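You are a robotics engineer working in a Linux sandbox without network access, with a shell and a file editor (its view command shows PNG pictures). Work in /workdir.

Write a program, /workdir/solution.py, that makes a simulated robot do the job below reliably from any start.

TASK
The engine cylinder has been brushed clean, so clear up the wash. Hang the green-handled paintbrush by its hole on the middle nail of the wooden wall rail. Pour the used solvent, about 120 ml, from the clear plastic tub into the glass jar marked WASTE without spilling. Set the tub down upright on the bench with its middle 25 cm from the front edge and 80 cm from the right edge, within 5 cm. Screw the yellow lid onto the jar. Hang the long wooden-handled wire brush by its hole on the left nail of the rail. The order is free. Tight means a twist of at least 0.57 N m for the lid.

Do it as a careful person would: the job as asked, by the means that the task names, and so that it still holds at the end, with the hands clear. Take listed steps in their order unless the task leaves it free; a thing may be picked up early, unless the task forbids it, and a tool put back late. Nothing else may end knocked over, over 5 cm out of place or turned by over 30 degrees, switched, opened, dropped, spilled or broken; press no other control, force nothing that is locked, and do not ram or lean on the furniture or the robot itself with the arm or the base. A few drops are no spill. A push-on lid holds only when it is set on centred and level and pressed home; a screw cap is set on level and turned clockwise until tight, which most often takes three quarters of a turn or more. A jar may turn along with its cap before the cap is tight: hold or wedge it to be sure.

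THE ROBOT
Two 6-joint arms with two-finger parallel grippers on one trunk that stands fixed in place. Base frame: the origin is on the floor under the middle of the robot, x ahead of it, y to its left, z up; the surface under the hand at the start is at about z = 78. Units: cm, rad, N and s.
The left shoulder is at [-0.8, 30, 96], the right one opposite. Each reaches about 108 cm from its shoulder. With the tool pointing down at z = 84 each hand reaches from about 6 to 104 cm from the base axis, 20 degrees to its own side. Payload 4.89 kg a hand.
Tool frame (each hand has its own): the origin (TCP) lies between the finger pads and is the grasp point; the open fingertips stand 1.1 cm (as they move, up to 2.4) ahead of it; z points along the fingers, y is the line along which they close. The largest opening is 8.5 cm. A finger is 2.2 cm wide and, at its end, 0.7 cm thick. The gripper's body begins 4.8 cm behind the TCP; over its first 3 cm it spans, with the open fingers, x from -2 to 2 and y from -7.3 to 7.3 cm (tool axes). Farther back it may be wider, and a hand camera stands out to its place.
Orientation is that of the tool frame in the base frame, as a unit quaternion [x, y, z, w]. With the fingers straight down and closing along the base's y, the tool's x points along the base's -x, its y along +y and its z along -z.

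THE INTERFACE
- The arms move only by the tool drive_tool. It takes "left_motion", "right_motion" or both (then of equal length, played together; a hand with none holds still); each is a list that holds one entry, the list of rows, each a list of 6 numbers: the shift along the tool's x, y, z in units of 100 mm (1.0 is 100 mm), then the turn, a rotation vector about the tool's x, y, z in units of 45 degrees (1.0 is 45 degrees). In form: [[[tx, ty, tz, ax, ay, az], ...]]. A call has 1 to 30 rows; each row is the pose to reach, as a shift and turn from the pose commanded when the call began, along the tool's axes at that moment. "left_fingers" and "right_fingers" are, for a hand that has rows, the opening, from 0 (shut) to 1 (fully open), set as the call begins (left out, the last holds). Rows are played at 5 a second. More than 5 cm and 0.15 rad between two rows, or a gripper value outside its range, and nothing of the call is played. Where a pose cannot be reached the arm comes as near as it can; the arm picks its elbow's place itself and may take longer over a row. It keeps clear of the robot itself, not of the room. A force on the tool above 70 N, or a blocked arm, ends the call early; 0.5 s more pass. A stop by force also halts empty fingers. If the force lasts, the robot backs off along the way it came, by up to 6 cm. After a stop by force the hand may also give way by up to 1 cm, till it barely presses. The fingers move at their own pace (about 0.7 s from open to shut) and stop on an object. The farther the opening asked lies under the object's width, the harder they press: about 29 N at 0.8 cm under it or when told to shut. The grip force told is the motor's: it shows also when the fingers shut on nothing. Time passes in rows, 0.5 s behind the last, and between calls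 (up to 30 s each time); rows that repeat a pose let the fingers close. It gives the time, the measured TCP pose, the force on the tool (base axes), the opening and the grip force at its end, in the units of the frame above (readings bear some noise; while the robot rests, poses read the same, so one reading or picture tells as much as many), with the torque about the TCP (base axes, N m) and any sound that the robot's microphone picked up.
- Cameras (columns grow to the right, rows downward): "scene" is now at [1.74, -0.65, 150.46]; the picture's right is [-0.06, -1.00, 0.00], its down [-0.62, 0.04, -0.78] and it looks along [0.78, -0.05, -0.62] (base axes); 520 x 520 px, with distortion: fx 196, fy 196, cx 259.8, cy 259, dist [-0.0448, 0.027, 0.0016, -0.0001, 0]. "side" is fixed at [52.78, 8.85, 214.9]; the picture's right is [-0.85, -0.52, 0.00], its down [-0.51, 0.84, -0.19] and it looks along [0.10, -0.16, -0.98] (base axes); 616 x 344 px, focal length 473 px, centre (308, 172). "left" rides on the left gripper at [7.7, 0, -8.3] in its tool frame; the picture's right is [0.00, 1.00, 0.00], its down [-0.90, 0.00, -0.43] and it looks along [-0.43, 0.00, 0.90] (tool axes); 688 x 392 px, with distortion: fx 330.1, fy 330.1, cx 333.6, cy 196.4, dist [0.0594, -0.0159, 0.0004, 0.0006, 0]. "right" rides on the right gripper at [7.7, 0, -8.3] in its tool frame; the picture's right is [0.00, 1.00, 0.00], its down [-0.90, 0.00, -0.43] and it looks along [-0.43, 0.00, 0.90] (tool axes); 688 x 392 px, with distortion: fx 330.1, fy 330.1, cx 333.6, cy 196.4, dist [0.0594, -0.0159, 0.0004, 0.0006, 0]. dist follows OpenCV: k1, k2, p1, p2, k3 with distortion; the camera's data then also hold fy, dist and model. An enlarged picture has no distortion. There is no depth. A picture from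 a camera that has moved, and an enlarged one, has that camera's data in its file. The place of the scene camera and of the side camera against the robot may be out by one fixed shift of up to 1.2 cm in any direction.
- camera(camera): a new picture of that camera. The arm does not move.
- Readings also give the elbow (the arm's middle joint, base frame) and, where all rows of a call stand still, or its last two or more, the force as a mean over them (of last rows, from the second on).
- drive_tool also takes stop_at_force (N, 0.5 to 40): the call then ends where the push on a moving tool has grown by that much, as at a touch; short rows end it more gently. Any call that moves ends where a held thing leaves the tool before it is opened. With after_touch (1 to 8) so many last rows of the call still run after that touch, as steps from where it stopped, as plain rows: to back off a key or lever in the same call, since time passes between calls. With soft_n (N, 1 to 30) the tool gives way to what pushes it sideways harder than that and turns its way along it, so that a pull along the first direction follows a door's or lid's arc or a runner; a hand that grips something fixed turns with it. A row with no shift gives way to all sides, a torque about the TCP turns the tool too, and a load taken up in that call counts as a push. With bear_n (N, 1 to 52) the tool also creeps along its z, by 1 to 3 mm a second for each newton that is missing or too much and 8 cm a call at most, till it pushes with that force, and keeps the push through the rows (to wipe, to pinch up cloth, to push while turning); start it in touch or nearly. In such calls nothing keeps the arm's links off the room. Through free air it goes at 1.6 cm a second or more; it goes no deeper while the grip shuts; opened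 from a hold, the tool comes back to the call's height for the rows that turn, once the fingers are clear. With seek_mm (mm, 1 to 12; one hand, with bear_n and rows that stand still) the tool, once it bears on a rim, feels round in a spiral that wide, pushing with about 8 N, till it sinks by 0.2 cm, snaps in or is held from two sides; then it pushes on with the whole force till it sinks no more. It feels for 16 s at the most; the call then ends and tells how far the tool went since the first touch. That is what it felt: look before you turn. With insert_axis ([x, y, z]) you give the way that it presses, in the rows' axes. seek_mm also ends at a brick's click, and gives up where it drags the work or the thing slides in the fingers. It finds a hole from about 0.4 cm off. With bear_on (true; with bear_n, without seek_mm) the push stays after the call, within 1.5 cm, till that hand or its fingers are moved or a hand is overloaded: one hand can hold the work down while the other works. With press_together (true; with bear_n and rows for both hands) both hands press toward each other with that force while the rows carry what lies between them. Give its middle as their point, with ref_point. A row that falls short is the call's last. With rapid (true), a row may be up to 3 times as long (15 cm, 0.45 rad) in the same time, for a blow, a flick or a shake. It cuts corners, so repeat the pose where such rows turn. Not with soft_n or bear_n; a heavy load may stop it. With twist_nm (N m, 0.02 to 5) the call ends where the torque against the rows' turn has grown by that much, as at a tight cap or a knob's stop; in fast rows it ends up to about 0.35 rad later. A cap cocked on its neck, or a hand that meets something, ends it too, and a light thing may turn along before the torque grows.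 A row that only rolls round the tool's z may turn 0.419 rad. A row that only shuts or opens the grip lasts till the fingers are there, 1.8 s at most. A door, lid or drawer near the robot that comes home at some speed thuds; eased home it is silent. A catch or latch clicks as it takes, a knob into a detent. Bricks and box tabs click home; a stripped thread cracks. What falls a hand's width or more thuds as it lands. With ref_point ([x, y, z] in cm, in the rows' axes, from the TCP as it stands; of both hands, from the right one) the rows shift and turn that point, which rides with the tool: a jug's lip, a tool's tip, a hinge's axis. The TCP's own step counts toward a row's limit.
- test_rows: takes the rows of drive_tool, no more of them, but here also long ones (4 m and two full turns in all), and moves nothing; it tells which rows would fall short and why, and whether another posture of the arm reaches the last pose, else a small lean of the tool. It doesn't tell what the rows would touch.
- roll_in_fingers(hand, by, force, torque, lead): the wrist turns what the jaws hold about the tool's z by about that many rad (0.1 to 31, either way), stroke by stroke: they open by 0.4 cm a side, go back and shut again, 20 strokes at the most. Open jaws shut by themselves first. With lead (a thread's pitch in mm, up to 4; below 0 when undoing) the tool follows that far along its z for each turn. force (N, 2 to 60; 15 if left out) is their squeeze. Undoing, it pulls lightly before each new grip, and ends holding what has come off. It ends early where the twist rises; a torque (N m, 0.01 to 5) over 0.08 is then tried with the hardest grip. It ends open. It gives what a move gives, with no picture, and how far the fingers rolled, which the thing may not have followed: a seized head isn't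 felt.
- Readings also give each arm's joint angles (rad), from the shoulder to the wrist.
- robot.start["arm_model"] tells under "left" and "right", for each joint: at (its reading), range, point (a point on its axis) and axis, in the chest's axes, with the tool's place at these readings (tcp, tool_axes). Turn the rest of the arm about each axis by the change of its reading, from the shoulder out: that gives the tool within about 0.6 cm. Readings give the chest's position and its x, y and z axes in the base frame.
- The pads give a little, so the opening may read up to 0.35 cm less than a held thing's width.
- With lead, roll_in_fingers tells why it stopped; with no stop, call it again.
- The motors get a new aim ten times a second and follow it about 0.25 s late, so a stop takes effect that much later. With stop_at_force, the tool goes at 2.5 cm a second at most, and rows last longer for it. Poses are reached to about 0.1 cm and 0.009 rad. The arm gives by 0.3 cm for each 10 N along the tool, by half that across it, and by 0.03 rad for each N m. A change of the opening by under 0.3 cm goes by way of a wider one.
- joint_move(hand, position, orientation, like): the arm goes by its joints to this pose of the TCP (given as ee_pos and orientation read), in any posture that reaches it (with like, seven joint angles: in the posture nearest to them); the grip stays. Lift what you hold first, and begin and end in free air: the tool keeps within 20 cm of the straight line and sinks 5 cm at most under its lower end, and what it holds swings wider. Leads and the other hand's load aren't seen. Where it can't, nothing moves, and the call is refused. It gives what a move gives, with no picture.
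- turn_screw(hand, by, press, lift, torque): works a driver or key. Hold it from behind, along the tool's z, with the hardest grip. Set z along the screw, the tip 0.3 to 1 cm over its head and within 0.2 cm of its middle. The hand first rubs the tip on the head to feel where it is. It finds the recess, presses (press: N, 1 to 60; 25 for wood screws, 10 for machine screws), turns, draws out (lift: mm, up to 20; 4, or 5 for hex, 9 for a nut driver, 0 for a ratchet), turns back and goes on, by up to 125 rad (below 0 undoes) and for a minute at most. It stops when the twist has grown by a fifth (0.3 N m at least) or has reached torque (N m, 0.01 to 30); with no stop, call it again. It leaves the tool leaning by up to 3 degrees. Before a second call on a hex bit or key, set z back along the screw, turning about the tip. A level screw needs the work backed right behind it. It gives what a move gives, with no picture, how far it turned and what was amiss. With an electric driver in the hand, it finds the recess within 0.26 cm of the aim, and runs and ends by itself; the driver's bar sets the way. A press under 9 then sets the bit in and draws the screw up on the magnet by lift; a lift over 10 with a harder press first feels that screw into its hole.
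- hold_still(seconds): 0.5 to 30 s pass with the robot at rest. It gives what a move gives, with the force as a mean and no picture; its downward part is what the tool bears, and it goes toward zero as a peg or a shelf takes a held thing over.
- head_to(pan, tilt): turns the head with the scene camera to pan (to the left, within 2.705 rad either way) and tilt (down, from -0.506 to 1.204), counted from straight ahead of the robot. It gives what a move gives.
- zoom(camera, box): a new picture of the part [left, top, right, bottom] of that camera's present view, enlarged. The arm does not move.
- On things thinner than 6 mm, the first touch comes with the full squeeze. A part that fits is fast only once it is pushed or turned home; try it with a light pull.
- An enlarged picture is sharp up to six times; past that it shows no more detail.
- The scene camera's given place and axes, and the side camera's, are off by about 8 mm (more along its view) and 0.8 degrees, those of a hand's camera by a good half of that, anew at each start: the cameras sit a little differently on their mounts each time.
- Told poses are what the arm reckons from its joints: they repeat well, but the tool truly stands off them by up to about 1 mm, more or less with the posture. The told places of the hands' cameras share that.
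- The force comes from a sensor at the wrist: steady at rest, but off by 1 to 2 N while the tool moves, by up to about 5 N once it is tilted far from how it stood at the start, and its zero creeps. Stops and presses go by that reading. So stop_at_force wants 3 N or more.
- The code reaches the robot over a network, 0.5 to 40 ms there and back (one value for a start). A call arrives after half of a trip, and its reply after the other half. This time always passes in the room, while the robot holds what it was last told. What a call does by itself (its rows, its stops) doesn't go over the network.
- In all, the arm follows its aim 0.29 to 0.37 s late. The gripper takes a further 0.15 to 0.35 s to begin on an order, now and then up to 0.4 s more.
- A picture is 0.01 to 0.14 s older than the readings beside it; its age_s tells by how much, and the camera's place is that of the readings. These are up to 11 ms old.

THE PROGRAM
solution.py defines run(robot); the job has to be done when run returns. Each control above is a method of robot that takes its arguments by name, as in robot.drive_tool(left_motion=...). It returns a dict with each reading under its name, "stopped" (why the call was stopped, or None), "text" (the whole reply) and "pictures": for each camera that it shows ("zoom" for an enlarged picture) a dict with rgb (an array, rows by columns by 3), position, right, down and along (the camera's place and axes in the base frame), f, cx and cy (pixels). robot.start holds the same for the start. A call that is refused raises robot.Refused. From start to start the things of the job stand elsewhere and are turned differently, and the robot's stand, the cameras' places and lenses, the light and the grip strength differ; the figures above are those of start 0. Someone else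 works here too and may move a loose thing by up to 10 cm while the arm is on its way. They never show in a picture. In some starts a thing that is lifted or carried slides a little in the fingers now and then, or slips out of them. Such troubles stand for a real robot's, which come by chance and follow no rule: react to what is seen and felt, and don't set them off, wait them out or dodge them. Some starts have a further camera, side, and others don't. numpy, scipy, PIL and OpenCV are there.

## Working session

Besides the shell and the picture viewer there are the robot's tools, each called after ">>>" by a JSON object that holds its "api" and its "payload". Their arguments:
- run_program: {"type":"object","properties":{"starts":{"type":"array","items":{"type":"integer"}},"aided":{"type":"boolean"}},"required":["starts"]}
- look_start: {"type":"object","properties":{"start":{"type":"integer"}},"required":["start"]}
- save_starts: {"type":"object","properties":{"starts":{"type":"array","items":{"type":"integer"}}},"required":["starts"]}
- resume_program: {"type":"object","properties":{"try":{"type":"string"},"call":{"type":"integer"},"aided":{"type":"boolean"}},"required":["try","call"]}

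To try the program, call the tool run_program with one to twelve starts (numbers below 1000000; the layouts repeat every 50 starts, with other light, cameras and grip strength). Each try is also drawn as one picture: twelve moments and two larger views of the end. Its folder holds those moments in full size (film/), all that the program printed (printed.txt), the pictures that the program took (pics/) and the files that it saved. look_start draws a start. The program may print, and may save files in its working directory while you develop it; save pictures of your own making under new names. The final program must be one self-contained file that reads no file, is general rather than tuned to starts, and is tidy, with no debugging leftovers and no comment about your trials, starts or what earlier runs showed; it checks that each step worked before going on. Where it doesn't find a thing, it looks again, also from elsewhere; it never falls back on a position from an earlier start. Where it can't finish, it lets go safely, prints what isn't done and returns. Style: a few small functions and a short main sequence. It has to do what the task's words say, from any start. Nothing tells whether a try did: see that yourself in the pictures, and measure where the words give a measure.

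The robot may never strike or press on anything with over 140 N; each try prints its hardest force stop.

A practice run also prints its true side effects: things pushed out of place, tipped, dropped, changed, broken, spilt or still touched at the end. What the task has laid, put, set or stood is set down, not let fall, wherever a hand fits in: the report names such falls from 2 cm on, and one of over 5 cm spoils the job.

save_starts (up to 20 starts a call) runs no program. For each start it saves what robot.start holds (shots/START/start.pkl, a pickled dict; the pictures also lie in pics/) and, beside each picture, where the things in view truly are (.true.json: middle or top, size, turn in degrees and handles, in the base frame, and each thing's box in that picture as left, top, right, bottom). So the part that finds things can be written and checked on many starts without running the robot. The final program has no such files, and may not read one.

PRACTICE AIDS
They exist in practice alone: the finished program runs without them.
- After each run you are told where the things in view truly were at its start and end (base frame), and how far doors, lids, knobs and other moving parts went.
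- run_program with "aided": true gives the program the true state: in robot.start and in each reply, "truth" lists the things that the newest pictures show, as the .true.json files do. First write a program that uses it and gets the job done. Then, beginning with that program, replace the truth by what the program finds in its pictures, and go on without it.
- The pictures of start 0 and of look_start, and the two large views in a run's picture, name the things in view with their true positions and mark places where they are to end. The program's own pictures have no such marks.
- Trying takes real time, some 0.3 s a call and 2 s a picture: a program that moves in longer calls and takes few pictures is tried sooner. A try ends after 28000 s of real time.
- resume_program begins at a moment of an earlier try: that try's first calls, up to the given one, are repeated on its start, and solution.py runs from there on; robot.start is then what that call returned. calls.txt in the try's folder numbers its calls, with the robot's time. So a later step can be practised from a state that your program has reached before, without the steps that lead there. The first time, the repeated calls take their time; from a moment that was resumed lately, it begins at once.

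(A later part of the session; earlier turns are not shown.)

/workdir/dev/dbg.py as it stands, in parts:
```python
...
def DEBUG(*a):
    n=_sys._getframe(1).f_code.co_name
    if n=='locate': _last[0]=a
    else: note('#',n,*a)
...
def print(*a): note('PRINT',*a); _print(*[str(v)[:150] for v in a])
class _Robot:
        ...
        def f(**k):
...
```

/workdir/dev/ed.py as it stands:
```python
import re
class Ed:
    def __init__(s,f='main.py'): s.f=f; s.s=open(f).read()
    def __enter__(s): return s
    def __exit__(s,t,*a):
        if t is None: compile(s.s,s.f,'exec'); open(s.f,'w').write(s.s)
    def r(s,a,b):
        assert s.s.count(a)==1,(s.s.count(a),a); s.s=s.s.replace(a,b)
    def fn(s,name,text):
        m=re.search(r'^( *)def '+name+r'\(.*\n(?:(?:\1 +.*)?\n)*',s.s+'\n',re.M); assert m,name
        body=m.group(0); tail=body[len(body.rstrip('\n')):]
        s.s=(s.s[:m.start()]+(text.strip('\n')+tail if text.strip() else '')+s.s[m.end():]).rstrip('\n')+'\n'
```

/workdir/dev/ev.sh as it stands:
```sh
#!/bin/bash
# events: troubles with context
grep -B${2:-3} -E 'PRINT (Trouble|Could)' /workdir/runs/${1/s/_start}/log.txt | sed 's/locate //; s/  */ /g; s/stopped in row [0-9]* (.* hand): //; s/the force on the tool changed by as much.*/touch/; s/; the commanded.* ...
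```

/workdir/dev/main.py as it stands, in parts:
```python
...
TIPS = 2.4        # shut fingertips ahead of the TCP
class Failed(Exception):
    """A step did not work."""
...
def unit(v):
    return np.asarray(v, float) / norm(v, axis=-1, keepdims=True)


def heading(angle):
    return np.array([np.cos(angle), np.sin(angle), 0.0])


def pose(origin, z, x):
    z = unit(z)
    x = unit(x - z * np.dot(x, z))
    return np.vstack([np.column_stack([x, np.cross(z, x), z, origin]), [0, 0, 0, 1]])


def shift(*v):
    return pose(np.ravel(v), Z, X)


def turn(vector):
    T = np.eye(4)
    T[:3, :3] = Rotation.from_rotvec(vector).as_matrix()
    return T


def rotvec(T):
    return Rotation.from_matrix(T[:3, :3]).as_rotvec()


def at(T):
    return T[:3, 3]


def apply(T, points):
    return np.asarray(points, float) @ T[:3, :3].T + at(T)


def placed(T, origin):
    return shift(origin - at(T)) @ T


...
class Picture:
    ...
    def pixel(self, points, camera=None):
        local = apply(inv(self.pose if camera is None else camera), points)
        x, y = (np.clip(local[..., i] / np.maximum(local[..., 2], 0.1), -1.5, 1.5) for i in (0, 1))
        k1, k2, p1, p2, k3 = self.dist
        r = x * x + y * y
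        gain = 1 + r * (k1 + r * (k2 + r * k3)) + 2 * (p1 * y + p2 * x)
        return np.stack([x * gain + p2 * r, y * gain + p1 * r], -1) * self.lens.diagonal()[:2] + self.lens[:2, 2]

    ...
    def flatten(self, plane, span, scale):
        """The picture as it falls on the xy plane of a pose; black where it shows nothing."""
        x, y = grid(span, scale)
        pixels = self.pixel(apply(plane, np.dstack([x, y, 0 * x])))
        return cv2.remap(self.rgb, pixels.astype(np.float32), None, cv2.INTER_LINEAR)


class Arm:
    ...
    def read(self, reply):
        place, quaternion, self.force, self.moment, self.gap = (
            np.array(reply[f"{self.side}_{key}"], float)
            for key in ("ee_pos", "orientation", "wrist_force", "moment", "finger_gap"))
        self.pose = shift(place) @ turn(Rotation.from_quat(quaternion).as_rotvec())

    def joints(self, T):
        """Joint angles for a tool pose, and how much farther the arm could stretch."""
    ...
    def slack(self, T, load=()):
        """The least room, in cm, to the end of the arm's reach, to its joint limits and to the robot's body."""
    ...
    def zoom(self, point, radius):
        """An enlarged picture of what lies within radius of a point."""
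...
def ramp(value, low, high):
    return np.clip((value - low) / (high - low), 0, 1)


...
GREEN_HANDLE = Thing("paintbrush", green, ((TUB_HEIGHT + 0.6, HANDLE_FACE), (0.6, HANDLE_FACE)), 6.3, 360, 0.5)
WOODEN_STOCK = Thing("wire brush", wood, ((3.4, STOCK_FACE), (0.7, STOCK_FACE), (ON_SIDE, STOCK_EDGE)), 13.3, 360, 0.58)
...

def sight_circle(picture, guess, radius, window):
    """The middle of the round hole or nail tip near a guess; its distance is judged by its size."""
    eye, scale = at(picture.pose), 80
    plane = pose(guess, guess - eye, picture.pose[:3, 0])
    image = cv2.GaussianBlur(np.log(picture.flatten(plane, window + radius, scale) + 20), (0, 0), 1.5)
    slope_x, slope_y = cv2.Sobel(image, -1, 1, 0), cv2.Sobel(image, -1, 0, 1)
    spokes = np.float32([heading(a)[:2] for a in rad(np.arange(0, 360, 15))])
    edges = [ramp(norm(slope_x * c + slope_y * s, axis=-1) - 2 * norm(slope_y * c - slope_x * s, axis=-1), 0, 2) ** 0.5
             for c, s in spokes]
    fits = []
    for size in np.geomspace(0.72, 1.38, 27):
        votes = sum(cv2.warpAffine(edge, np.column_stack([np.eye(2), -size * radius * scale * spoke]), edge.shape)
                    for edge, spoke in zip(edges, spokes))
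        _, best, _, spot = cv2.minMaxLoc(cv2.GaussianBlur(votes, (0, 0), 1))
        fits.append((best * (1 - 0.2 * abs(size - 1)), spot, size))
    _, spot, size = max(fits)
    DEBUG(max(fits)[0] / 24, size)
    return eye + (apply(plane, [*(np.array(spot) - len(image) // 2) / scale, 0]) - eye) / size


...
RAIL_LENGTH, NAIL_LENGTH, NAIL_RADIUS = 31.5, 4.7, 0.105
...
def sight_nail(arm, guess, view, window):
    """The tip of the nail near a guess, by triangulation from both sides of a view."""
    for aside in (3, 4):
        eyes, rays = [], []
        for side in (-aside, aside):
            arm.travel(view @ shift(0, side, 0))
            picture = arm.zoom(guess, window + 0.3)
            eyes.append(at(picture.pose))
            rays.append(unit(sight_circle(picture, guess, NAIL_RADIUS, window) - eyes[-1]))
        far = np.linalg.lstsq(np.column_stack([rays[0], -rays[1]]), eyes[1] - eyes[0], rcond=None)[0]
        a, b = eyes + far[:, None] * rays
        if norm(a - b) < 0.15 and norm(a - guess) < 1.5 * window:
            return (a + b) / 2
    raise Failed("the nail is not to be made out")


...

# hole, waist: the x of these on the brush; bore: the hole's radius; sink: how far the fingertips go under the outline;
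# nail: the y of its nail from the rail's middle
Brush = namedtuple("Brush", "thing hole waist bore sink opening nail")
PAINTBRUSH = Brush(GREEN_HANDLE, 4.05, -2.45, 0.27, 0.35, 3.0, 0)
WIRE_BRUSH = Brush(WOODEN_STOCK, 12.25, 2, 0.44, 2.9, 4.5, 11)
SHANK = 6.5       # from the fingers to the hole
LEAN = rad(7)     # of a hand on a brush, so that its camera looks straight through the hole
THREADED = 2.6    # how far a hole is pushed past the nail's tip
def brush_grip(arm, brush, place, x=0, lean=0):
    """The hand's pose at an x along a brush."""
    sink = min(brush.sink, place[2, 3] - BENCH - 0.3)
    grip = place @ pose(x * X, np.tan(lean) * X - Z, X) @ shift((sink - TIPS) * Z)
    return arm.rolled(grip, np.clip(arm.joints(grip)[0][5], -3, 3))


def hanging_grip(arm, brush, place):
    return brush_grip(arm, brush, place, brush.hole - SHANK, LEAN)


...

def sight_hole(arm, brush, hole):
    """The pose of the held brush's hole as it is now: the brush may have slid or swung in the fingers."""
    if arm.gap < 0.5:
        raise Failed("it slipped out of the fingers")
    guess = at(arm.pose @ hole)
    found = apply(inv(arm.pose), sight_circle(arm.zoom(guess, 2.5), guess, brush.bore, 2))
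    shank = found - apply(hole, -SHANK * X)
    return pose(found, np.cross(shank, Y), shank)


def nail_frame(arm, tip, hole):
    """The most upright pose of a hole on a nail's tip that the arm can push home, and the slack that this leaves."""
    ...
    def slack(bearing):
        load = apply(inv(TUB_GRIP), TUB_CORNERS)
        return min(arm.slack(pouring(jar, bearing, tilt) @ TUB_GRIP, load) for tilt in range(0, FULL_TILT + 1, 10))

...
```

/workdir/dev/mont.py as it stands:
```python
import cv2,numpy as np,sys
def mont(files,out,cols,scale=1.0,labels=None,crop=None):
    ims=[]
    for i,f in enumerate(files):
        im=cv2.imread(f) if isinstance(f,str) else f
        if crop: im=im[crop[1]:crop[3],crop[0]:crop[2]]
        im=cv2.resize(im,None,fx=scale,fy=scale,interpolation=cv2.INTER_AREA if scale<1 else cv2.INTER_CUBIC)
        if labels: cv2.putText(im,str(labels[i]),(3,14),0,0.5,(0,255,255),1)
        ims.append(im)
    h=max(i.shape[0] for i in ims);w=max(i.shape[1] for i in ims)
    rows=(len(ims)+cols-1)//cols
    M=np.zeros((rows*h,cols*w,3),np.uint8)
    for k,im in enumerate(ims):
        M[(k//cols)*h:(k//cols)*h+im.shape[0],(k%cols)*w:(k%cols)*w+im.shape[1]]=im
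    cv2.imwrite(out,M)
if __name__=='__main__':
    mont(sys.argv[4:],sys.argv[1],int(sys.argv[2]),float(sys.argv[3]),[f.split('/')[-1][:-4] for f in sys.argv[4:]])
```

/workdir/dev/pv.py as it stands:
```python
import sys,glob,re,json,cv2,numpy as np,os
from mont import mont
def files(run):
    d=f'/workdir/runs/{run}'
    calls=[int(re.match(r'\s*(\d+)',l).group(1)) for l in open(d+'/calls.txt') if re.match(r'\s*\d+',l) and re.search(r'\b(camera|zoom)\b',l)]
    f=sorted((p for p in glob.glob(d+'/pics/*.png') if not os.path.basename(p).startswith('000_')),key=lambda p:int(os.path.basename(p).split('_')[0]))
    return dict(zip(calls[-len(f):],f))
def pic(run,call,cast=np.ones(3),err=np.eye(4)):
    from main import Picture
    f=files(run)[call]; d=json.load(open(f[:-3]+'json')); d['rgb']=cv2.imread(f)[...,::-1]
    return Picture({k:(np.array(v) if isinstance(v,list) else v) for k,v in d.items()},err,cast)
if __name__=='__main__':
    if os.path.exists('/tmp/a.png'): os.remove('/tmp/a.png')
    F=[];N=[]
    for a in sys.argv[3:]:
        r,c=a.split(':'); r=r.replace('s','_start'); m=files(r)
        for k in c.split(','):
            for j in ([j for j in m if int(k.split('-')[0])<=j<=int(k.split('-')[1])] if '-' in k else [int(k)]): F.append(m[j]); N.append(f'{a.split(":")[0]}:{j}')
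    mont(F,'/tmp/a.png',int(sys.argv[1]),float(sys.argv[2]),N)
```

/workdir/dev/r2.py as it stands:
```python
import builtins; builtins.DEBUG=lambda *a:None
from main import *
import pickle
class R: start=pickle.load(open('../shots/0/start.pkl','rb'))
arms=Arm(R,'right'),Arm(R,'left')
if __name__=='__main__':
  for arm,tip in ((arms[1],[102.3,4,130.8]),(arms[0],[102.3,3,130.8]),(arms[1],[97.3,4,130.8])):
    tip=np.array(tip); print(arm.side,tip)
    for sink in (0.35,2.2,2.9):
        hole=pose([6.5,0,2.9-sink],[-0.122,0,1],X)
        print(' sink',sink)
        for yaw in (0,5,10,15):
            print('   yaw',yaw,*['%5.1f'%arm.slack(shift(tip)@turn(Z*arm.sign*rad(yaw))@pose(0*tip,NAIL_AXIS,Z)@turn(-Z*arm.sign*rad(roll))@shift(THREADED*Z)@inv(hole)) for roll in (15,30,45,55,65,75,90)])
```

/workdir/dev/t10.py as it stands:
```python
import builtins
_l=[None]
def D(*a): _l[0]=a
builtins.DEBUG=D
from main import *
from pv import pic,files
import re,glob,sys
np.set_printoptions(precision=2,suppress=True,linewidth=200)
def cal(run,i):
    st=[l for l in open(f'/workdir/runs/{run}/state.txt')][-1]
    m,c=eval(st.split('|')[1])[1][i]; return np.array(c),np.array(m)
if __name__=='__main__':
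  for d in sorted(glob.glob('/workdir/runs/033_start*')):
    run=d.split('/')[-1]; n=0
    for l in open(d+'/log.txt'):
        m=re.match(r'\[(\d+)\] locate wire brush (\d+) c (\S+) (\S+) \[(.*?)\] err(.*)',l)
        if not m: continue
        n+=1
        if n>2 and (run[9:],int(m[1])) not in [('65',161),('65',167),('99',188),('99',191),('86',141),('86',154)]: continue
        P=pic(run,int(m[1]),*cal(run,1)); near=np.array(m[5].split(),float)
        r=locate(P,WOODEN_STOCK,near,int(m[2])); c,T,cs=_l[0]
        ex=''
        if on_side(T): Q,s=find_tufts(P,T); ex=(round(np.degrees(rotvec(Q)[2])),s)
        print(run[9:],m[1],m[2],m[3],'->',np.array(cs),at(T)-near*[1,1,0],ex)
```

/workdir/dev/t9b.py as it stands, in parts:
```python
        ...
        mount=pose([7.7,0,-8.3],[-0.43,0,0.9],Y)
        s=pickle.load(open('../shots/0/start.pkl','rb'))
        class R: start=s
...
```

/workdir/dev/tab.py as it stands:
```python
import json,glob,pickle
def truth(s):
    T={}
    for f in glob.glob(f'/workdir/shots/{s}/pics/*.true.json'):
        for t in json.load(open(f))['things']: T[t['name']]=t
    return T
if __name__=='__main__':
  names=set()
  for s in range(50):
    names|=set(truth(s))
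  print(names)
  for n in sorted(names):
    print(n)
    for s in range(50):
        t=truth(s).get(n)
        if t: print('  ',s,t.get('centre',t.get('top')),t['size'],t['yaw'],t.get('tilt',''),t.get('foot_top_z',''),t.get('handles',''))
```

View /tmp/a.png

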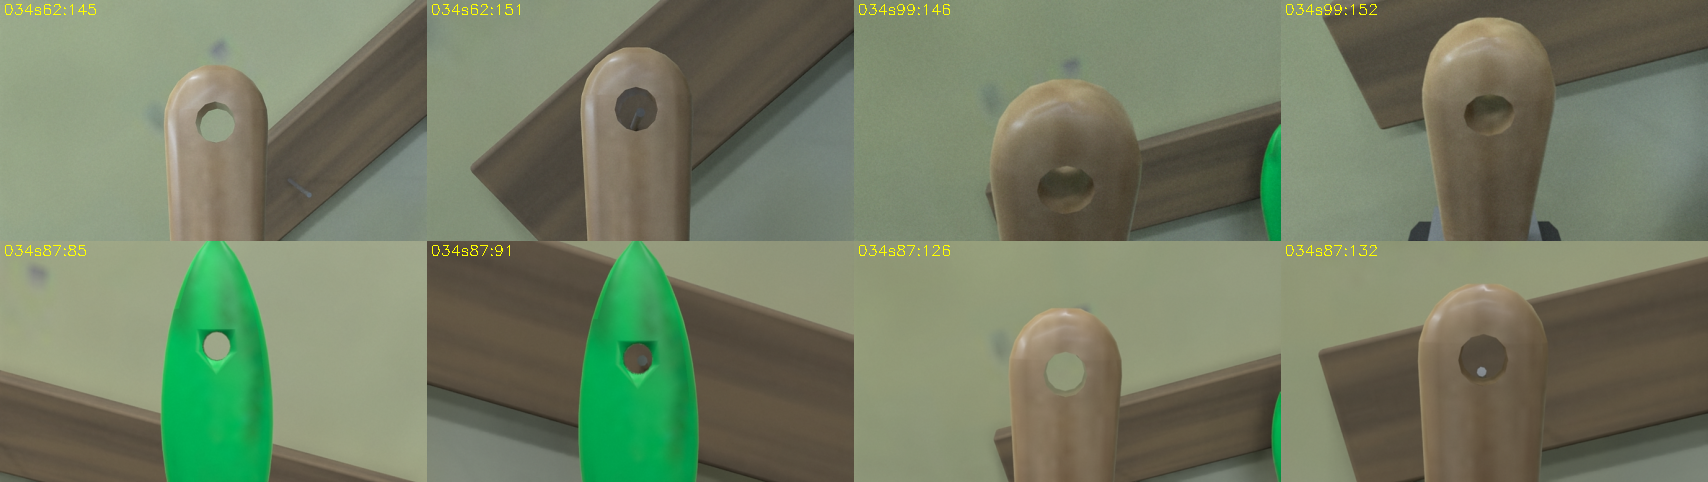

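```bash
cd /workdir/dev; python3 - <<'E'
from ed import Ed
with Ed() as e:
    e.fn('sight_circle','''
def ring(radius, z=0, sweep=180):
    """Points on a circle about the z axis, within sweep degrees of x, each with its normal."""
    return [(radius * heading(a) + z * Z, heading(a)) for a in rad(np.arange(7.5 - sweep, sweep, 15))]


def sight(picture, guess, edges, window):
    """The origin of a shape whose edges, as points and normals, lie near a guessed pose; its size tells the distance."""
    eye, scale = at(picture.pose), 80
    plane = pose(at(guess), at(guess) - eye, picture.pose[:3, 0])
    points, normals = np.array(edges).swapaxes(0, 1) @ (inv(plane) @ guess)[:3, :3].T
    points = points[:, :2] / (1 + points[:, 2:] / norm(at(guess) - eye))
    image = np.log(picture.flatten(plane, window + 1.5 * np.abs(points).max(), scale) + 20)
    slopes = np.stack([cv2.Sobel(cv2.GaussianBlur(image, (0, 0), 1.5), -1, *axis) for axis in ((1, 0), (0, 1))], -1)
    tensor, reach = slopes.swapaxes(2, 3) @ slopes, round(window * scale)
    sizes = np.geomspace(0.7, 1.45, 37)
    votes = np.zeros((len(sizes), 2 * reach + 1, 2 * reach + 1), np.float32)
    for point, (c, s) in zip(points, unit(normals[:, :2])):
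        across, along = (np.abs(np.tensordot(tensor, np.float32(np.outer(v, v)))) ** 0.5 for v in ((c, s), (-s, c)))
        edge = cv2.GaussianBlur(ramp(across - 2 * along, 0, 2) ** 0.5, (0, 0), 1)
        for layer, size in zip(votes, sizes):
            layer += cv2.getRectSubPix(edge, layer.shape, tuple(size * scale * point + len(image) // 2))
    k, row, column = np.unravel_index(np.argmax(votes * (1 - 0.2 * np.abs(sizes - 1))[:, None, None]), votes.shape)
    DEBUG(votes[k, row, column] / len(points), sizes[k])
    return eye + (apply(plane, [(column - reach) / scale, (row - reach) / scale, 0]) - eye) / sizes[k]
''')
    e.r("unit(sight_circle(picture, guess, NAIL_RADIUS, window) - eyes[-1])","unit(sight(picture, placed(picture.pose, guess), ring(NAIL_RADIUS), window) - eyes[-1])")
    e.r('''# hole, waist: the x of these on the brush; bore: the hole's radius; sink: how far the fingertips go under the outline;
# nail: the y of its nail from the rail's middle
Brush = namedtuple("Brush", "thing hole waist bore sink opening nail")
PAINTBRUSH = Brush(GREEN_HANDLE, 4.05, -2.45, 0.27, 0.35, 3.0, 0)
WIRE_BRUSH = Brush(WOODEN_STOCK, 12.25, 2, 0.44, 2.9, 4.5, 11)
''','''# hole, waist: the x of these on the brush; bore: the hole's radius; sink: how far the fingertips go under the outline;
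# nail: the y of its nail from the rail's middle; edges: those to be seen round the hole
Brush = namedtuple("Brush", "thing hole waist bore sink opening nail edges")
ROUND_END = ring(1.17, sweep=90) + [([-x, y, 0], Y) for x in np.arange(0, 1.6, 0.15) for y in (-1.16, 1.16)]
PAINTBRUSH = Brush(GREEN_HANDLE, 4.05, -2.45, 0.27, 0.35, 3.0, 0, ring(0.275))
WIRE_BRUSH = Brush(WOODEN_STOCK, 12.1, 2, 0.44, 2.9, 4.5, 11, ring(0.44, -0.65) + ring(0.44, 0.65) + ROUND_END)
''')
    e.fn('sight_hole','''
def sight_hole(arm, brush, hole):
    """The pose of the held brush's hole as it is now: the brush may have slid or swung in the fingers."""
    if arm.gap < 0.5:
        raise Failed("it slipped out of the fingers")
    picture, pivot = arm.zoom(at(arm.pose @ hole), 2.8), apply(hole, -SHANK * X) * Z
    for window in (2, 0.6, 0.3):
        found = apply(inv(arm.pose), sight(picture, arm.pose @ hole, brush.edges, window))
        hole = pose(found, np.cross(found - pivot, Y), found - pivot)
    return hole
''')
E
cat > t12.py <<'E'
from t10 import *
from t10 import _l
import pickle,time
class R: start=pickle.load(open('../shots/0/start.pkl','rb'))
A=Arm(R,'left')
def holes(run):
    d=f'/workdir/runs/{run}'; L=open(d+'/log.txt').read(); L=L[L.index('STEP the wire'):L.index('STEP the tub')]
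    c,m=cal(run,1); inh=''
    for l in L.split('\n'):
        if 'inhand' in l: inh=l.split('array(')[1][:-2].replace(' ','')
        if '# sight' in l:
            n=int(l[1:l.index(']')]); P=pic(run,n,c,m); tool=P.pose@inv(m)@inv(A.mount)
            if P.lens[0,0]<1000 and tool[0,2]>0.9 and tool[2,0]>0: yield n,P,tool,inh
if __name__=='__main__':
  out=[]
  for r,sink in (('034s12',1.8),('034s62',1.8),('034s65',2.9),('034s87',2.9),('034s99',2.9)):
    for n,P,tool,inh in list(holes(r.replace('s','_start')))[:6]:
        A.pose=tool; A.gap=2; A.zoom=lambda *a:P
        h=shift((TIPS-sink)*Z)@turn(-Y*LEAN)@shift(SHANK,0,0); t=time.time()
        h=sight_hole(A,WIRE_BRUSH,h)
        print(r,n,np.array(_l[0]),at(h),'pivot %.0f'%(np.degrees(rotvec(h)[1])+7),inh,'%.1fs'%(time.time()-t))
        im=np.ascontiguousarray(np.uint8(np.clip(P.rgb,0,255))[...,::-1])
        for p in P.pixel(apply(tool@h,np.array(WIRE_BRUSH.edges)[:,0])): cv2.circle(im,tuple(np.round(p).astype(int).tolist()),2,(0,0,255),-1)
        out.append(cv2.resize(cv2.getRectSubPix(im,(300,300),tuple(P.pixel(at(tool@h)))),(180,180),interpolation=cv2.INTER_AREA))
  out+=[0*out[0]]*(-len(out)%9)
  cv2.imwrite('/tmp/a.png',np.vstack([np.hstack(out[i:i+9]) for i in range(0,len(out),9)]))
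E
python3 t12.py
```

```text
034s12 127 [0.29 1.01] [6.52 0.   0.6 ] pivot 7 [-5.84,0.08,2.05] 1.4s
034s12 133 [0.3  1.01] [ 6.39 -0.01  0.78] pivot 5 [-5.85,0.14,2.06] 1.3s
034s12 137 [0.39 0.99] [ 6.48 -0.01  1.37] pivot 0 [-5.89,0.1,1.39] 1.3s
034s12 141 [0.3  0.99] [6.71 0.   1.2 ] pivot 2 [-5.69,0.12,1.77] 1.6s
034s12 147 [0.38 1.01] [ 6.72 -0.01  1.2 ] pivot 2 [-5.74,0.12,1.7] 2.6s
034s12 154 [0.4  0.99] [ 6.62 -0.03  2.02] pivot -5 [-5.75,0.08,1.29] 2.6s
034s62 130 [0.26 0.99] [ 6.12 -0.01  1.31] pivot 0 [-6.39,0.01,1.41] 2.6s
034s62 136 [0.31 0.99] [ 6.02 -0.05  1.73] pivot -4 [-6.32,0.02,1.18] 1.5s
034s62 141 [0.34 1.01] [ 6.13 -0.06  1.97] pivot -6 [-6.3,0.05,0.09] 1.4s
034s62 145 [0.3  0.93] [ 5.88 -0.09  2.88] pivot -14 [-6.19,0.05,0.] 1.6s
034s62 151 [0.43 0.99] [ 6.04 -0.09  2.19] pivot -8 [-6.22,0.08,0.07] 1.6s
034s62 154 [0.51 1.01] [ 6.13 -0.06  1.97] pivot -6 [-6.27,-0.,0.05] 1.8s
034s65 127 [0.26 0.99] [ 6.01 -0.1   0.2 ] pivot 0 [-6.47,0.04,0.19] 1.5s
034s65 133 [0.32 1.01] [ 6.49 -0.09  0.84] pivot -5 [-5.89,-0.05,-0.02] 1.4s
034s65 137 [0.34 1.01] [ 6.58 -0.1   1.05] pivot -6 [-5.83,0.01,-0.84] 1.3s
034s65 141 [0.3  0.95] [ 6.34 -0.11  1.84] pivot -13 [-5.87,-0.03,-0.76] 1.5s
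034s65 147 [0.36 0.99] [ 6.46 -0.12  1.23] pivot -8 [-5.79,0.03,-0.83] 1.5s
034s65 152 [0.49 0.99] [ 6.55 -0.09  1.04] pivot -6 [-5.81,-0.03,-0.83] 1.5s
034s87 126 [0.27 1.01] [6.25 0.03 0.05] pivot 2 [-6.19,-0.04,0.2] 1.7s
034s87 132 [0.31 0.99] [6.18 0.   0.03] pivot 2 [-6.21,-0.06,0.19] 1.5s
034s87 136 [0.43 1.01] [6.23 0.   0.24] pivot 0 [-6.23,0.02,-0.18] 1.4s
034s99 146 [0.2  1.03] [ 5.82 -0.06 -1.8 ] pivot 20 [-5.48,-0.,3.19] 1.3s
034s99 152 [0.22 1.01] [ 5.72 -0.05 -1.68] pivot 19 [-5.51,-0.01,3.2] 1.4s
034s99 156 [0.26 1.01] [ 5.79 -0.09 -1.95] pivot 21 [-5.46,0.02,3.21] 1.3s
034s99 160 [0.24 1.01] [ 5.99 -0.08 -1.52] pivot 17 [-5.78,0.03,2.61] 1.4s
034s99 166 [0.25 1.05] [ 6.09 -0.09 -1.5 ] pivot 16 [-5.79,-0.02,2.59] 1.6s
034s99 172 [0.27 0.99] [ 5.78 -0.09 -1.81] pivot 20 [-5.57,0.03,3.14] 1.6s
```

View /tmp/a.png

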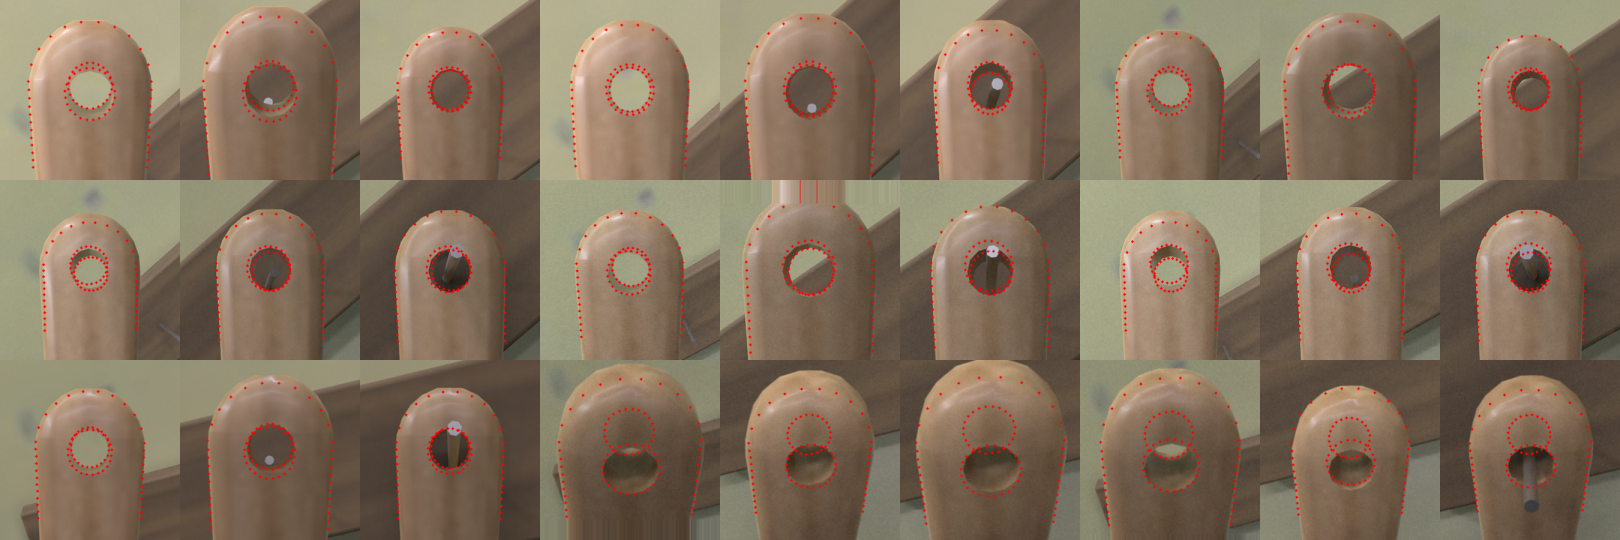

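```bash
cd /workdir/dev; nproc; cat > t13.py <<'E'
from t12 import *
from t10 import _l
from multiprocessing import Pool
import itertools
cv2.setNumThreads(1)
DS=[]
for r,sink,zc0 in (('034s12',1.8,1.25),('034s62',1.8,1.33),('034s65',2.9,.2),('034s87',2.9,.2),('034s99',2.9,.2)):
    for n,P,tool,inh in list(holes(r.replace('s','_start')))[:6]:
        if (r,n) in (('034s12',154),): continue
        DS.append((P,tool,sink,3.1-sink-0.72*(eval(inh)[2]-zc0)))
def ev(p):
    R_,dx,tap,bore,th=p
    E=ring(bore,-th)+ring(bore,th)+[(q+dx*X,n) for q,n in ring(R_,sweep=90)]+[([-x,y*(R_-tap*x),0],Y) for x in np.arange(0,1.6,.15) for y in (-1,1)]
    B=WIRE_BRUSH._replace(edges=E); err=[];sc=[]
    for P,tool,sink,z in DS[::1]:
        A.pose=tool; A.gap=2; A.zoom=lambda *a:P
        h=sight_hole(A,B,shift((TIPS-sink)*Z)@turn(-Y*LEAN)@shift(SHANK,0,0)); err.append(h[2,3]-z); sc.append(_l[0][0])
    return p,round(np.mean(sc),3),round(np.mean(err),2),round(np.std(err),2),round(np.abs(err-np.mean(err)).max(),2)
if __name__=='__main__':
    for r in Pool(4).imap(ev,[(1.19,.1,.03,.43,.65),(1.19,.1,.03,.41,.65),(1.19,.1,.0,.43,.65),(1.19,.1,.03,.43,.55),(1.19,.06,.02,.42,.6),(1.19,.14,.02,.42,.6),(1.19,.1,.02,.40,.55),(1.19,.1,.02,.445,.6)]): print(*r)
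E
OMP_NUM_THREADS=1 OPENBLAS_NUM_THREADS=1 timeout 560 python3 t13.py
```

```text
2
(1.19, 0.1, 0.03, 0.43, 0.65) 0.361 0.18 0.13 0.3
(1.19, 0.1, 0.03, 0.41, 0.65) 0.377 0.1 0.12 0.27
(1.19, 0.1, 0.0, 0.43, 0.65) 0.36 0.25 0.1 0.23
(1.19, 0.1, 0.03, 0.43, 0.55) 0.364 0.16 0.13 0.32
(1.19, 0.06, 0.02, 0.42, 0.6) 0.371 0.16 0.13 0.26
(1.19, 0.14, 0.02, 0.42, 0.6) 0.369 0.21 0.13 0.26
(1.19, 0.1, 0.02, 0.4, 0.55) 0.36 0.17 0.15 0.3
(1.19, 0.1, 0.02, 0.445, 0.6) 0.338 0.25 0.17 0.61
```

```bash
cd /workdir/dev; python3 - <<'E'
from ed import Ed
with Ed() as e:
    e.fn('ring','''
def ring(radius, middle=0 * Z, sweep=180):
    """Points on a level circle, within sweep degrees of x, each with its normal."""
    return [(middle + radius * heading(a), heading(a)) for a in rad(np.arange(7.5 - sweep, sweep, 15))]
''')
    e.r("ROUND_END = ring(1.17, sweep=90) + [([-x, y, 0], Y) for x in np.arange(0, 1.6, 0.15) for y in (-1.16, 1.16)]",
        "ROUND_END = ring(1.19, 0.1 * X, 90) + [([-x, y, 0], Y) for x in np.arange(0, 1.6, 0.15) for y in (-1.17, 1.17)]")
    e.r("12.1, 2, 0.44, 2.9, 4.5, 11, ring(0.44, -0.65) + ring(0.44, 0.65) + ROUND_END)","12.05, 2, 0.41, 2.9, 4.5, 11, ring(0.41, -0.65 * Z) + ring(0.41, 0.65 * Z) + ROUND_END)")
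E
python3 pv.py 3 0.75 034s86:139,145,172 024s12:149,152 034s86:120| tail -1; grep -E '^\[(12[2-9]|14[6-9]|15[01]|28[6-9]|29[0-2])\]' ../runs/034_start86/log.txt | sed 's/  */ /g' | cut -c1-120 | grep -v PRINT
```

```text
[122] . l 17 t 299.40 [30.96, 23.53, 80.89] F [-0.2, -0.4, 0.3] Mz -0.02 gap 4.51 0.00
[123] . l 4 t 301.50 [30.97, 23.53, 80.89] F [-0.3, -0.3, 0.5] Mz -0.02 gap 2.05 31.80
[124] ~ wire brush [36.4, 20.8, 82.9] -26.00 0 ('inhand', array([-6.18, -0.08, 0.2 ]))
[124] . l 9 t 304.10 [30.94, 23.54, 83.86] F [0.3, -0.6, -1.4] Mz -0.03 gap 2.05 31.50
[125] ~ wire brush [29.4, 27.4, 79.8] -10.00 177
[125] . l 13 t 306.70 [30.97, 23.55, 99.64] F [0.3, -0.1, -0.2] Mz -0.01 gap 0.00 25.90 !! stopped in row 11 (left hand)
[126] . r 5 t 308.40 [41.95, -58.0, 121.98] F [-0.2, -0.1, -0.6] Mz 0.00 gap 8.51 0.10
[127] . l 5 t 310.10 [30.9, 23.54, 103.9] F [0.2, -0.8, -0.2] Mz -0.04 gap 0.00 25.30
[128] . l 21 t 315.00 [41.76, 58.1, 121.9] F [0.6, -0.7, -0.7] Mz 0.00 gap 0.00 25.60
[129] . l 30 t 321.80 [80.4, 1.16, 137.84] F [-0.1, -0.5, -2.3] Mz 0.20 gap 0.00 25.90
[146] . l 26 t 361.40 [27.13, 27.21, 89.71] F [0.6, -0.7, 0.2] Mz 0.00 gap 4.51 0.10
[147] . l 21 t 365.90 [26.75, 27.4, 81.72] F [-0.2, -0.4, 0.2] Mz 0.00 gap 4.51 0.10
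[148] . l 4 t 368.30 [26.78, 27.38, 81.85] F [-0.1, -0.4, 3.8] Mz 0.00 gap 0.00 21.80
[149] . r 5 t 370.00 [41.95, -58.01, 121.98] F [-0.3, 0.1, -0.6] Mz -0.01 gap 8.51 0.00
[150] . l 14 t 370.90 [26.8, 27.41, 82.46] F [1.3, -0.4, -1.0] Mz 0.00 gap 0.00 25.30 !! stopped in row 3 (left hand): t
[151] . l 30 t 372.30 [27.18, 27.03, 82.92] F [-0.1, -0.2, -1.1] Mz -0.03 gap 0.00 26.00
[286] . l 27 t 730.10 [27.22, 26.97, 89.84] F [0.7, 0.3, -0.5] Mz -0.01 gap 4.51 0.00
[287] . l 21 t 734.80 [26.93, 27.16, 81.39] F [0.8, 0.2, 0.0] Mz -0.02 gap 4.51 0.00
[288] . l 4 t 736.90 [26.96, 27.16, 81.5] F [0.5, 0.7, 3.6] Mz 0.04 gap 1.80 31.70
[289] . l 9 t 738.20 [26.93, 27.11, 82.18] F [0.4, -0.1, 0.0] Mz -0.02 gap 0.00 25.20 !! stopped in row 4 (left hand): t
[290] . r 10 t 741.00 [41.96, -57.94, 122.04] F [-0.5, 0.0, -0.4] Mz -0.03 gap 8.51 0.00
[291] . l 13 t 744.30 [26.68, 26.74, 103.99] F [0.4, 0.0, -1.2] Mz -0.02 gap 0.00 24.80
[292] . l 30 t 745.70 [26.68, 26.83, 104.13] F [0.7, 0.4, -0.6] Mz -0.02 gap 0.00 25.20
[292] STEP the tub
```

View /tmp/a.png

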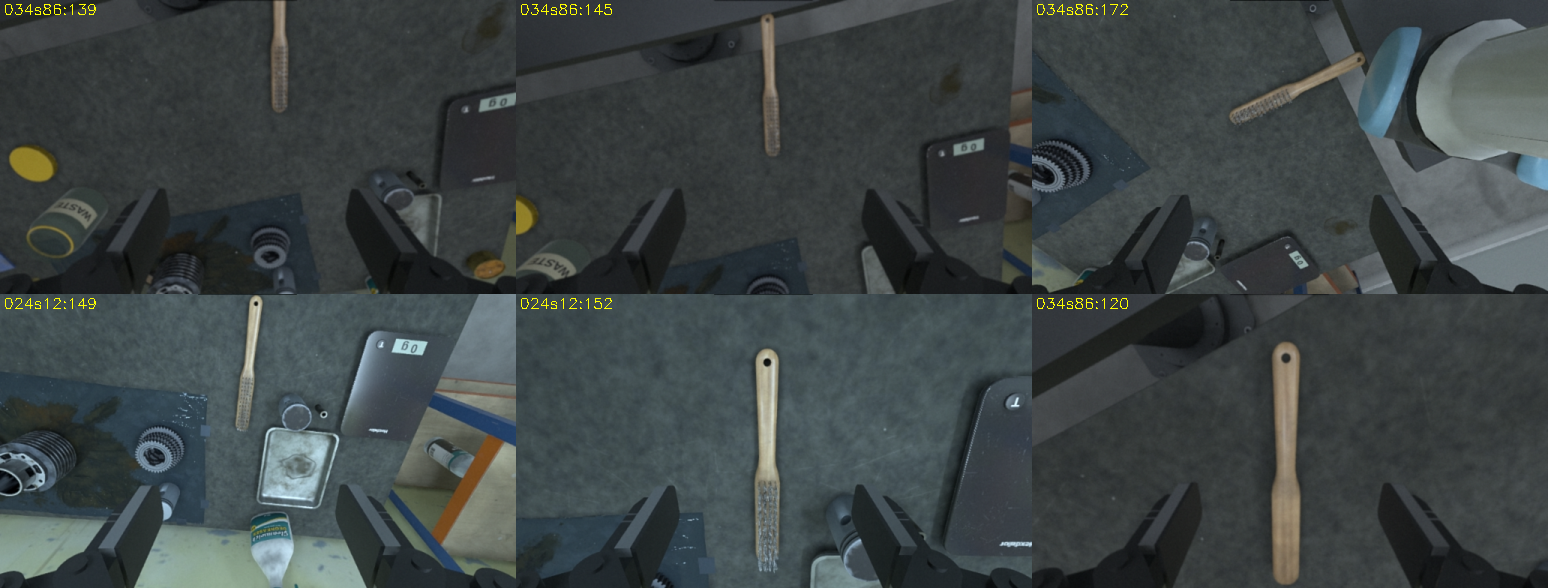

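```bash
cd /workdir/dev; cat > f.sh <<'E'
#!/bin/bash
# f.sh 034s12 from to : compact log lines of calls from..to
awk -F'[][]' -v a=$2 -v b=$3 '$2>=a&&$2<=b' /workdir/runs/${1/s/_start}/log.txt | sed 's/locate //; s/  */ /g; s/stopped in row [0-9]* ([a-z]* hand): //; s/the force on the tool changed by as much.*/touch/; s/; the commanded.*//; s/(.inhand., array(/h/; s/))$//; s/,//g; s/ Mz [-0-9.]*//; s/ t [0-9.]*//; s/PRINT Trouble with/!/; s/the [a-z]* arm did not get through//; s/the held thing left the tool/LEFT/' | cut -c1-${4:-120}
E
chmod +x f.sh; grep -n "PRINT" ../runs/034_start12/log.txt | cut -d: -f2 | cut -c1-6 | tr '\n' ' '; echo; n=$(grep -m1 "lies on its side" ../runs/034_start12/log.txt | tr -d '[' | cut -d']' -f1); ./f.sh 034s12 $((n-24)) $n
```

```text
[155]  [217]  [247]  [248]  [291]  [312]  [352]  [388]  [459]  [478]  [497]  [625]  
[267] . l 6 [55.5 29.85 117.11] F [1.4 -0.5 0.0] gap 8.53 0.00
[268] . l 3 [55.5 29.85 117.11] F [1.5 -0.4 -0.3] gap 8.53 0.10
[269] wire brush 13 c 0.79 ok [53.59 31.73 79.5 ] err [ 1.19 0.73 -0.5 ] 0.51 0.57 0.79
[270] . l 7 [50.62 31.47 117.15] F [0.7 -0.3 -0.7] gap 8.53 0.10
[271] . l 3 [50.63 31.47 117.15] F [0.7 -0.2 -0.5] gap 8.53 0.00
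[272] wire brush 13 c 0.88 ok [52.8 32.06 79.5 ] err [ 0.4 1.06 -0.5 ] 0.60 0.61 0.88
[274] . l 17 [50.92 32.73 87.75] F [0.6 0.3 0.0] gap 4.52 0.00
[275] . l 17 [50.92 32.7 80.72] F [0.7 0.1 0.2] gap 4.52 0.00
[276] . l 4 [50.92 32.7 80.72] F [0.5 0.1 0.0] gap 1.40 32.70
[277] ~ wire brush [52.5 31.2 82.5] -18.00 87 h[-1.97 -0.94 1.23]
[277] . l 9 [50.96 32.74 83.74] F [1.2 0.0 -2.0] gap 1.40 32.60
[278] ~ wire brush [52.5 31.2 102.8] -18.00 87 h[-1.99 -0.91 1.22]
[278] . l 13 [50.93 32.72 104.03] F [1.1 0.1 -2.0] gap 1.40 33.00
[279] ~ wire brush [56.9 -5.5 104.0] 1.00 141 h[-2.05 -0.91 1.26]
[279] . l 19 [54.86 -3.94 103.98] F [-0.7 0.5 -0.8] gap 1.40 33.00
[280] ~ wire brush [56.9 -5.5 81.5] 1.00 141 h[-2.01 -0.93 1.23]
[280] . l 14 [54.9 -3.95 81.45] F [-0.4 0.8 -0.7] gap 1.40 32.70
[281] ~ wire brush [56.8 -8.2 79.4] 2.00 83 h[-1.93 -0.75 4.66]
[281] . l 4 [54.89 -3.95 81.46] F [-0.1 0.6 0.2] gap 2.92 0.10
[282] . l 17 [54.95 0.16 84.31] F [-0.4 -0.1 -0.3] gap 2.92 0.10
[283] . l 12 [54.89 0.17 104.01] F [-0.1 1.1 -0.8] gap 2.92 0.10
[284] . l 14 [51.28 -4.9 103.97] F [0.9 -0.3 -0.9] gap 8.48 0.10
[285] . l 7 [51.25 -4.9 94.64] F [0.7 0.2 -0.9] gap 8.48 0.10
[286] wire brush 13 c 0.85 ok [56.62 -7.19 79.5 ] err [ -0.17 1.01 179. ] 0.62 0.68 0.85
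[287] . l 7 [51.23 -4.9 103.95] F [0.6 -0.7 -1.2] gap 8.48 0.10
[288] . l 30 [61.53 -6.97 103.99] F [-0.2 0.0 -0.6] gap 8.48 0.10
[289] . l 9 [62.27 -7.13 104.02] F [0.1 0.5 -0.7] gap 8.48 0.10
[290] . l 7 [62.31 -7.13 94.67] F [0.4 0.0 -0.3] gap 8.48 0.00
[291] wire brush 13 c 0.88 ok [56.56 -7.19 79.5 ] err [ -0.24 1.01 179.5 ] 0.55 0.62 0.88
[291] ! the wire brush: it lies on its side
```

```bash
cd /workdir/dev; ./f.sh 034s12 449 459; echo; for s in 12 86 99 62 65 87; do grep "# set_lid\|# tub_slide\|# tighten" ../runs/034_start$s/log.txt | sed 's/  */ /g' | awk '{if($3=="tighten")print $1,$3,$4,$(NF-1),$NF; else print}' | tr '\n' ' '; echo; done; ./ev.sh 034s99 7 | tail -9;  ./ev.sh 034s65 4
```

```text
[449] . r 7 [45.02 -29.96 86.42] F [1.3 0.1 -0.1] gap 8.53 0.00
[450] . r 17 [45.0 -29.85 79.34] F [0.5 0.1 0.1] gap 8.53 0.10
[451] . r 4 [45.0 -29.86 79.37] F [0.3 -0.3 -0.3] gap 8.12 32.60
[452] . r 4 [45.0 -29.86 79.37] F [0.6 0.2 -0.3] gap 8.12 0.30
[453] . r 9 [44.98 -29.87 82.31] F [0.6 -0.1 -0.8] gap 8.12 0.10
[454] . r 13 [44.72 -29.78 103.9] F [1.0 0.1 -0.6] gap 8.12 0.10
[455] . r 14 [58.64 -48.29 104.29] F [0.4 0.1 -0.3] gap 8.12 0.20
[456] . r 3 [58.51 -48.36 103.43] F [0.8 -0.2 -0.2] gap 8.12 0.00
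[457] jar 13 c 0.82 ok [ 55.88 -47.31 90.4 ] err [-0.02 0.09]
[458] . r 4 [58.51 -48.36 103.44] F [0.7 -0.1 -0.4] gap 0.00 24.20
[459] # set_lid -1.50 [19.78 12.91 23.8 ]
[459] ! the lid: the lid has shifted in the fingers

[420] # tub_slide 0.88 -0.10 [459] # set_lid -1.50 [19.78 12.91 23.8 ] [478] # set_lid -1.50 [19.92 12.98 23.81] [497] # set_lid -1.50 [19.74 12.84 23.81] [516] # set_lid 0.07 [ 0.09 -0.03 0.08] [585] tighten 4.88 0.5 ] [619] tighten 0.16 0.71 0.84] 
[317] # tub_slide 0.70 -0.20 [351] # set_lid -1.50 [17.91 -4.18 24.07] [371] # set_lid -0.12 [-0.22 -0.04 -0.01] [431] tighten 4.80 0.75 0.69] 
[209] # tub_slide 0.75 0.00 [243] # set_lid -1.50 [17.84 14.62 23.93] [273] # set_lid -0.25 [-0.15 0.01 -0.01] [348] tighten 4.80 0.77 0.86] 
[191] # tub_slide 0.89 0.10 [225] # set_lid 0.03 [-0.07 -0.07 0.06] [293] tighten 4.84 0.6 0.58] 
[189] # tub_slide 0.85 0.50 [242] # set_lid -0.30 [-0.3 0.04 0.06] [302] tighten 4.76 0.66 0.67] 
[170] # tub_slide 0.62 0.50 [204] # set_lid -0.10 [-0.2 -0.07 -0.05] [272] tighten 4.84 0.51 0.52] 
[243] ! the lid: the lid has shifted in the fingers
[247] . r 3 t 620.80 [54.19 -35.98 111.43] F [0.7 -0.2 0.1] gap 8.53 0.10
[248] jar 13 c 0.79 ok [ 57.12 -36.56 90.4 ] err [-0.17 0.04]
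[249] . r 12 t 624.00 [44.72 -20.32 104.04] F [0.8 -0.3 -0.1] gap 8.53 0.00
[250] . r 7 t 626.00 [44.79 -20.33 95.5] F [0.5 -0.2 0.4] gap 8.53 0.10
[251] lid 13 c 0.86 ok [ 46.94 -20. 79.4 ] err [-0.06 0.1 ]
[252] . r 7 t 628.20 [44.84 -20.3 86.45] F [1.1 0.1 -0.2] gap 8.53 0.10
[253] . r 17 t 632.20 [44.93 -20.31 80.02] F [0.6 0.2 -0.2] gap 8.53 0.00 !! touch
[253] ! the lid: the fingers met something on their way down
[196] ~ wash tub [51.5 -0.4 102.0] -180.00 2 h[ 0.4  -6.95 3.05]))
[196] . r 12 t 469.90 [44.19 -0.07 104.06] F [0.1 -0.7 0.5] gap 0.29 35.40
[197] ~ wash tub [52.1 0.0 80.7] 178.00 0
[197] . r 9 t 472.70 [44.14 -0.02 91.54] F [0.1 0.2 1.5] gap 0.00 30.80 !! heard: thud the held thing left the tool
[197] ! the tub:  (the held thing left the tool
```

```bash
cd /workdir/dev; grep -E '^ *(147|151|176|292) ' ../runs/034_start86/calls.txt | cut -c1-200; grep -E '^\[(176|270|271)\]' ../runs/034_start86/log.txt | cut -c1-110; cat > t14.py <<'E'
from r2 import *
np.set_printoptions(precision=2,suppress=True,linewidth=200)
place=shift(29.4,27.4,79.3)@turn(Z*rad(170))
for arm in arms:
  for a in (0,np.pi):
    print(arm.side,a,*['%5.1f'%arm.slack(brush_grip(arm,WIRE_BRUSH,place@shift(2*X)@turn(Z*a),0,rad(l))) for l in (-40,-25,-12,0,12,25,40)], arm.joints(brush_grip(arm,WIRE_BRUSH,place@shift(2*X)@turn(Z*a)))[0])
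E
python3 t14.py; python3 - <<'E'
import sys; sys.path.insert(0,'/workdir/dev')
from r2 import *
from tab import truth
out=[]
for s in range(50):
    t=truth(s).get('wire brush')
    if not t: continue
    place=shift(*t['centre'][:2],81.4)@turn(Z*rad(t['yaw']+180)); g=hanging_grip(arms[1],WIRE_BRUSH,place)
    out.append((round(min(arms[1].slack(shift(z*Z)@g) for z in (0,14)),1),s,t['centre'][:2],t['yaw']))
print(*[' '.join(map(str,o)) for o in sorted(out)[:8]],sep='\n')
E
```

```text
147 365.9 s drive_tool
151 372.3 s drive_tool
176 438.0 s drive_tool
292 745.7 s drive_tool
[176]   . r 18 t 438.00 [26.98, 26.1, 95.7] F [-0.2, 0.0, -0.2] Mz -0.03 gap 4.51 0.20
[176] PRINT Trouble with the wire brush: the right arm did not get through (a pose was out of reach)
[270]   . r 7 t 681.10 [25.04, 27.22, 103.96] F [0.4, -0.5, -0.9] Mz -0.03 gap 8.51 0.10
[270] PRINT Trouble with the wire brush: the right arm did not get through (a pose was out of reach)
[271]   . r 30 t 687.90 [50.0, -48.24, 120.22] F [0.0, -0.2, -0.1] Mz -0.03 gap 8.51 0.00
[271] PRINT Could not clear the right hand: the right arm did not get through (a pose was out of reach)
right 0 -10.8  -5.2  -1.3   0.6   2.9   5.8   5.7 [1.09 0.76 1.41 2.16 1.57 1.26]
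right 3.141592653589793   5.7   7.5   8.1   5.4   0.2  -5.2 -10.8 [ 1.09  0.76  1.41  2.16  1.57 -1.88]
left 0 -26.6  -5.6  -1.6   0.6   2.9   5.8   8.3 [ 0.04 -0.24  2.78  2.54  1.57 -0.14]
left 3.141592653589793   1.0   1.0   1.0   1.0  -1.6  -5.6 -26.6 [ 0.04 -0.24  2.78  2.54  1.57  3.  ]
1.0 9 [45.6, 14.5] 157.0
1.0 24 [56.4, 20.3] 177.0
1.2 18 [44.2, 19.9] 177.0
2.2 47 [56.8, 32.8] -163.0
3.5 5 [64.1, 31.8] 167.0
5.4 31 [35.6, 22.4] -24.0
6.0 34 [70.3, 34.9] 162.0
6.2 36 [36.4, 20.8] -26.0
```

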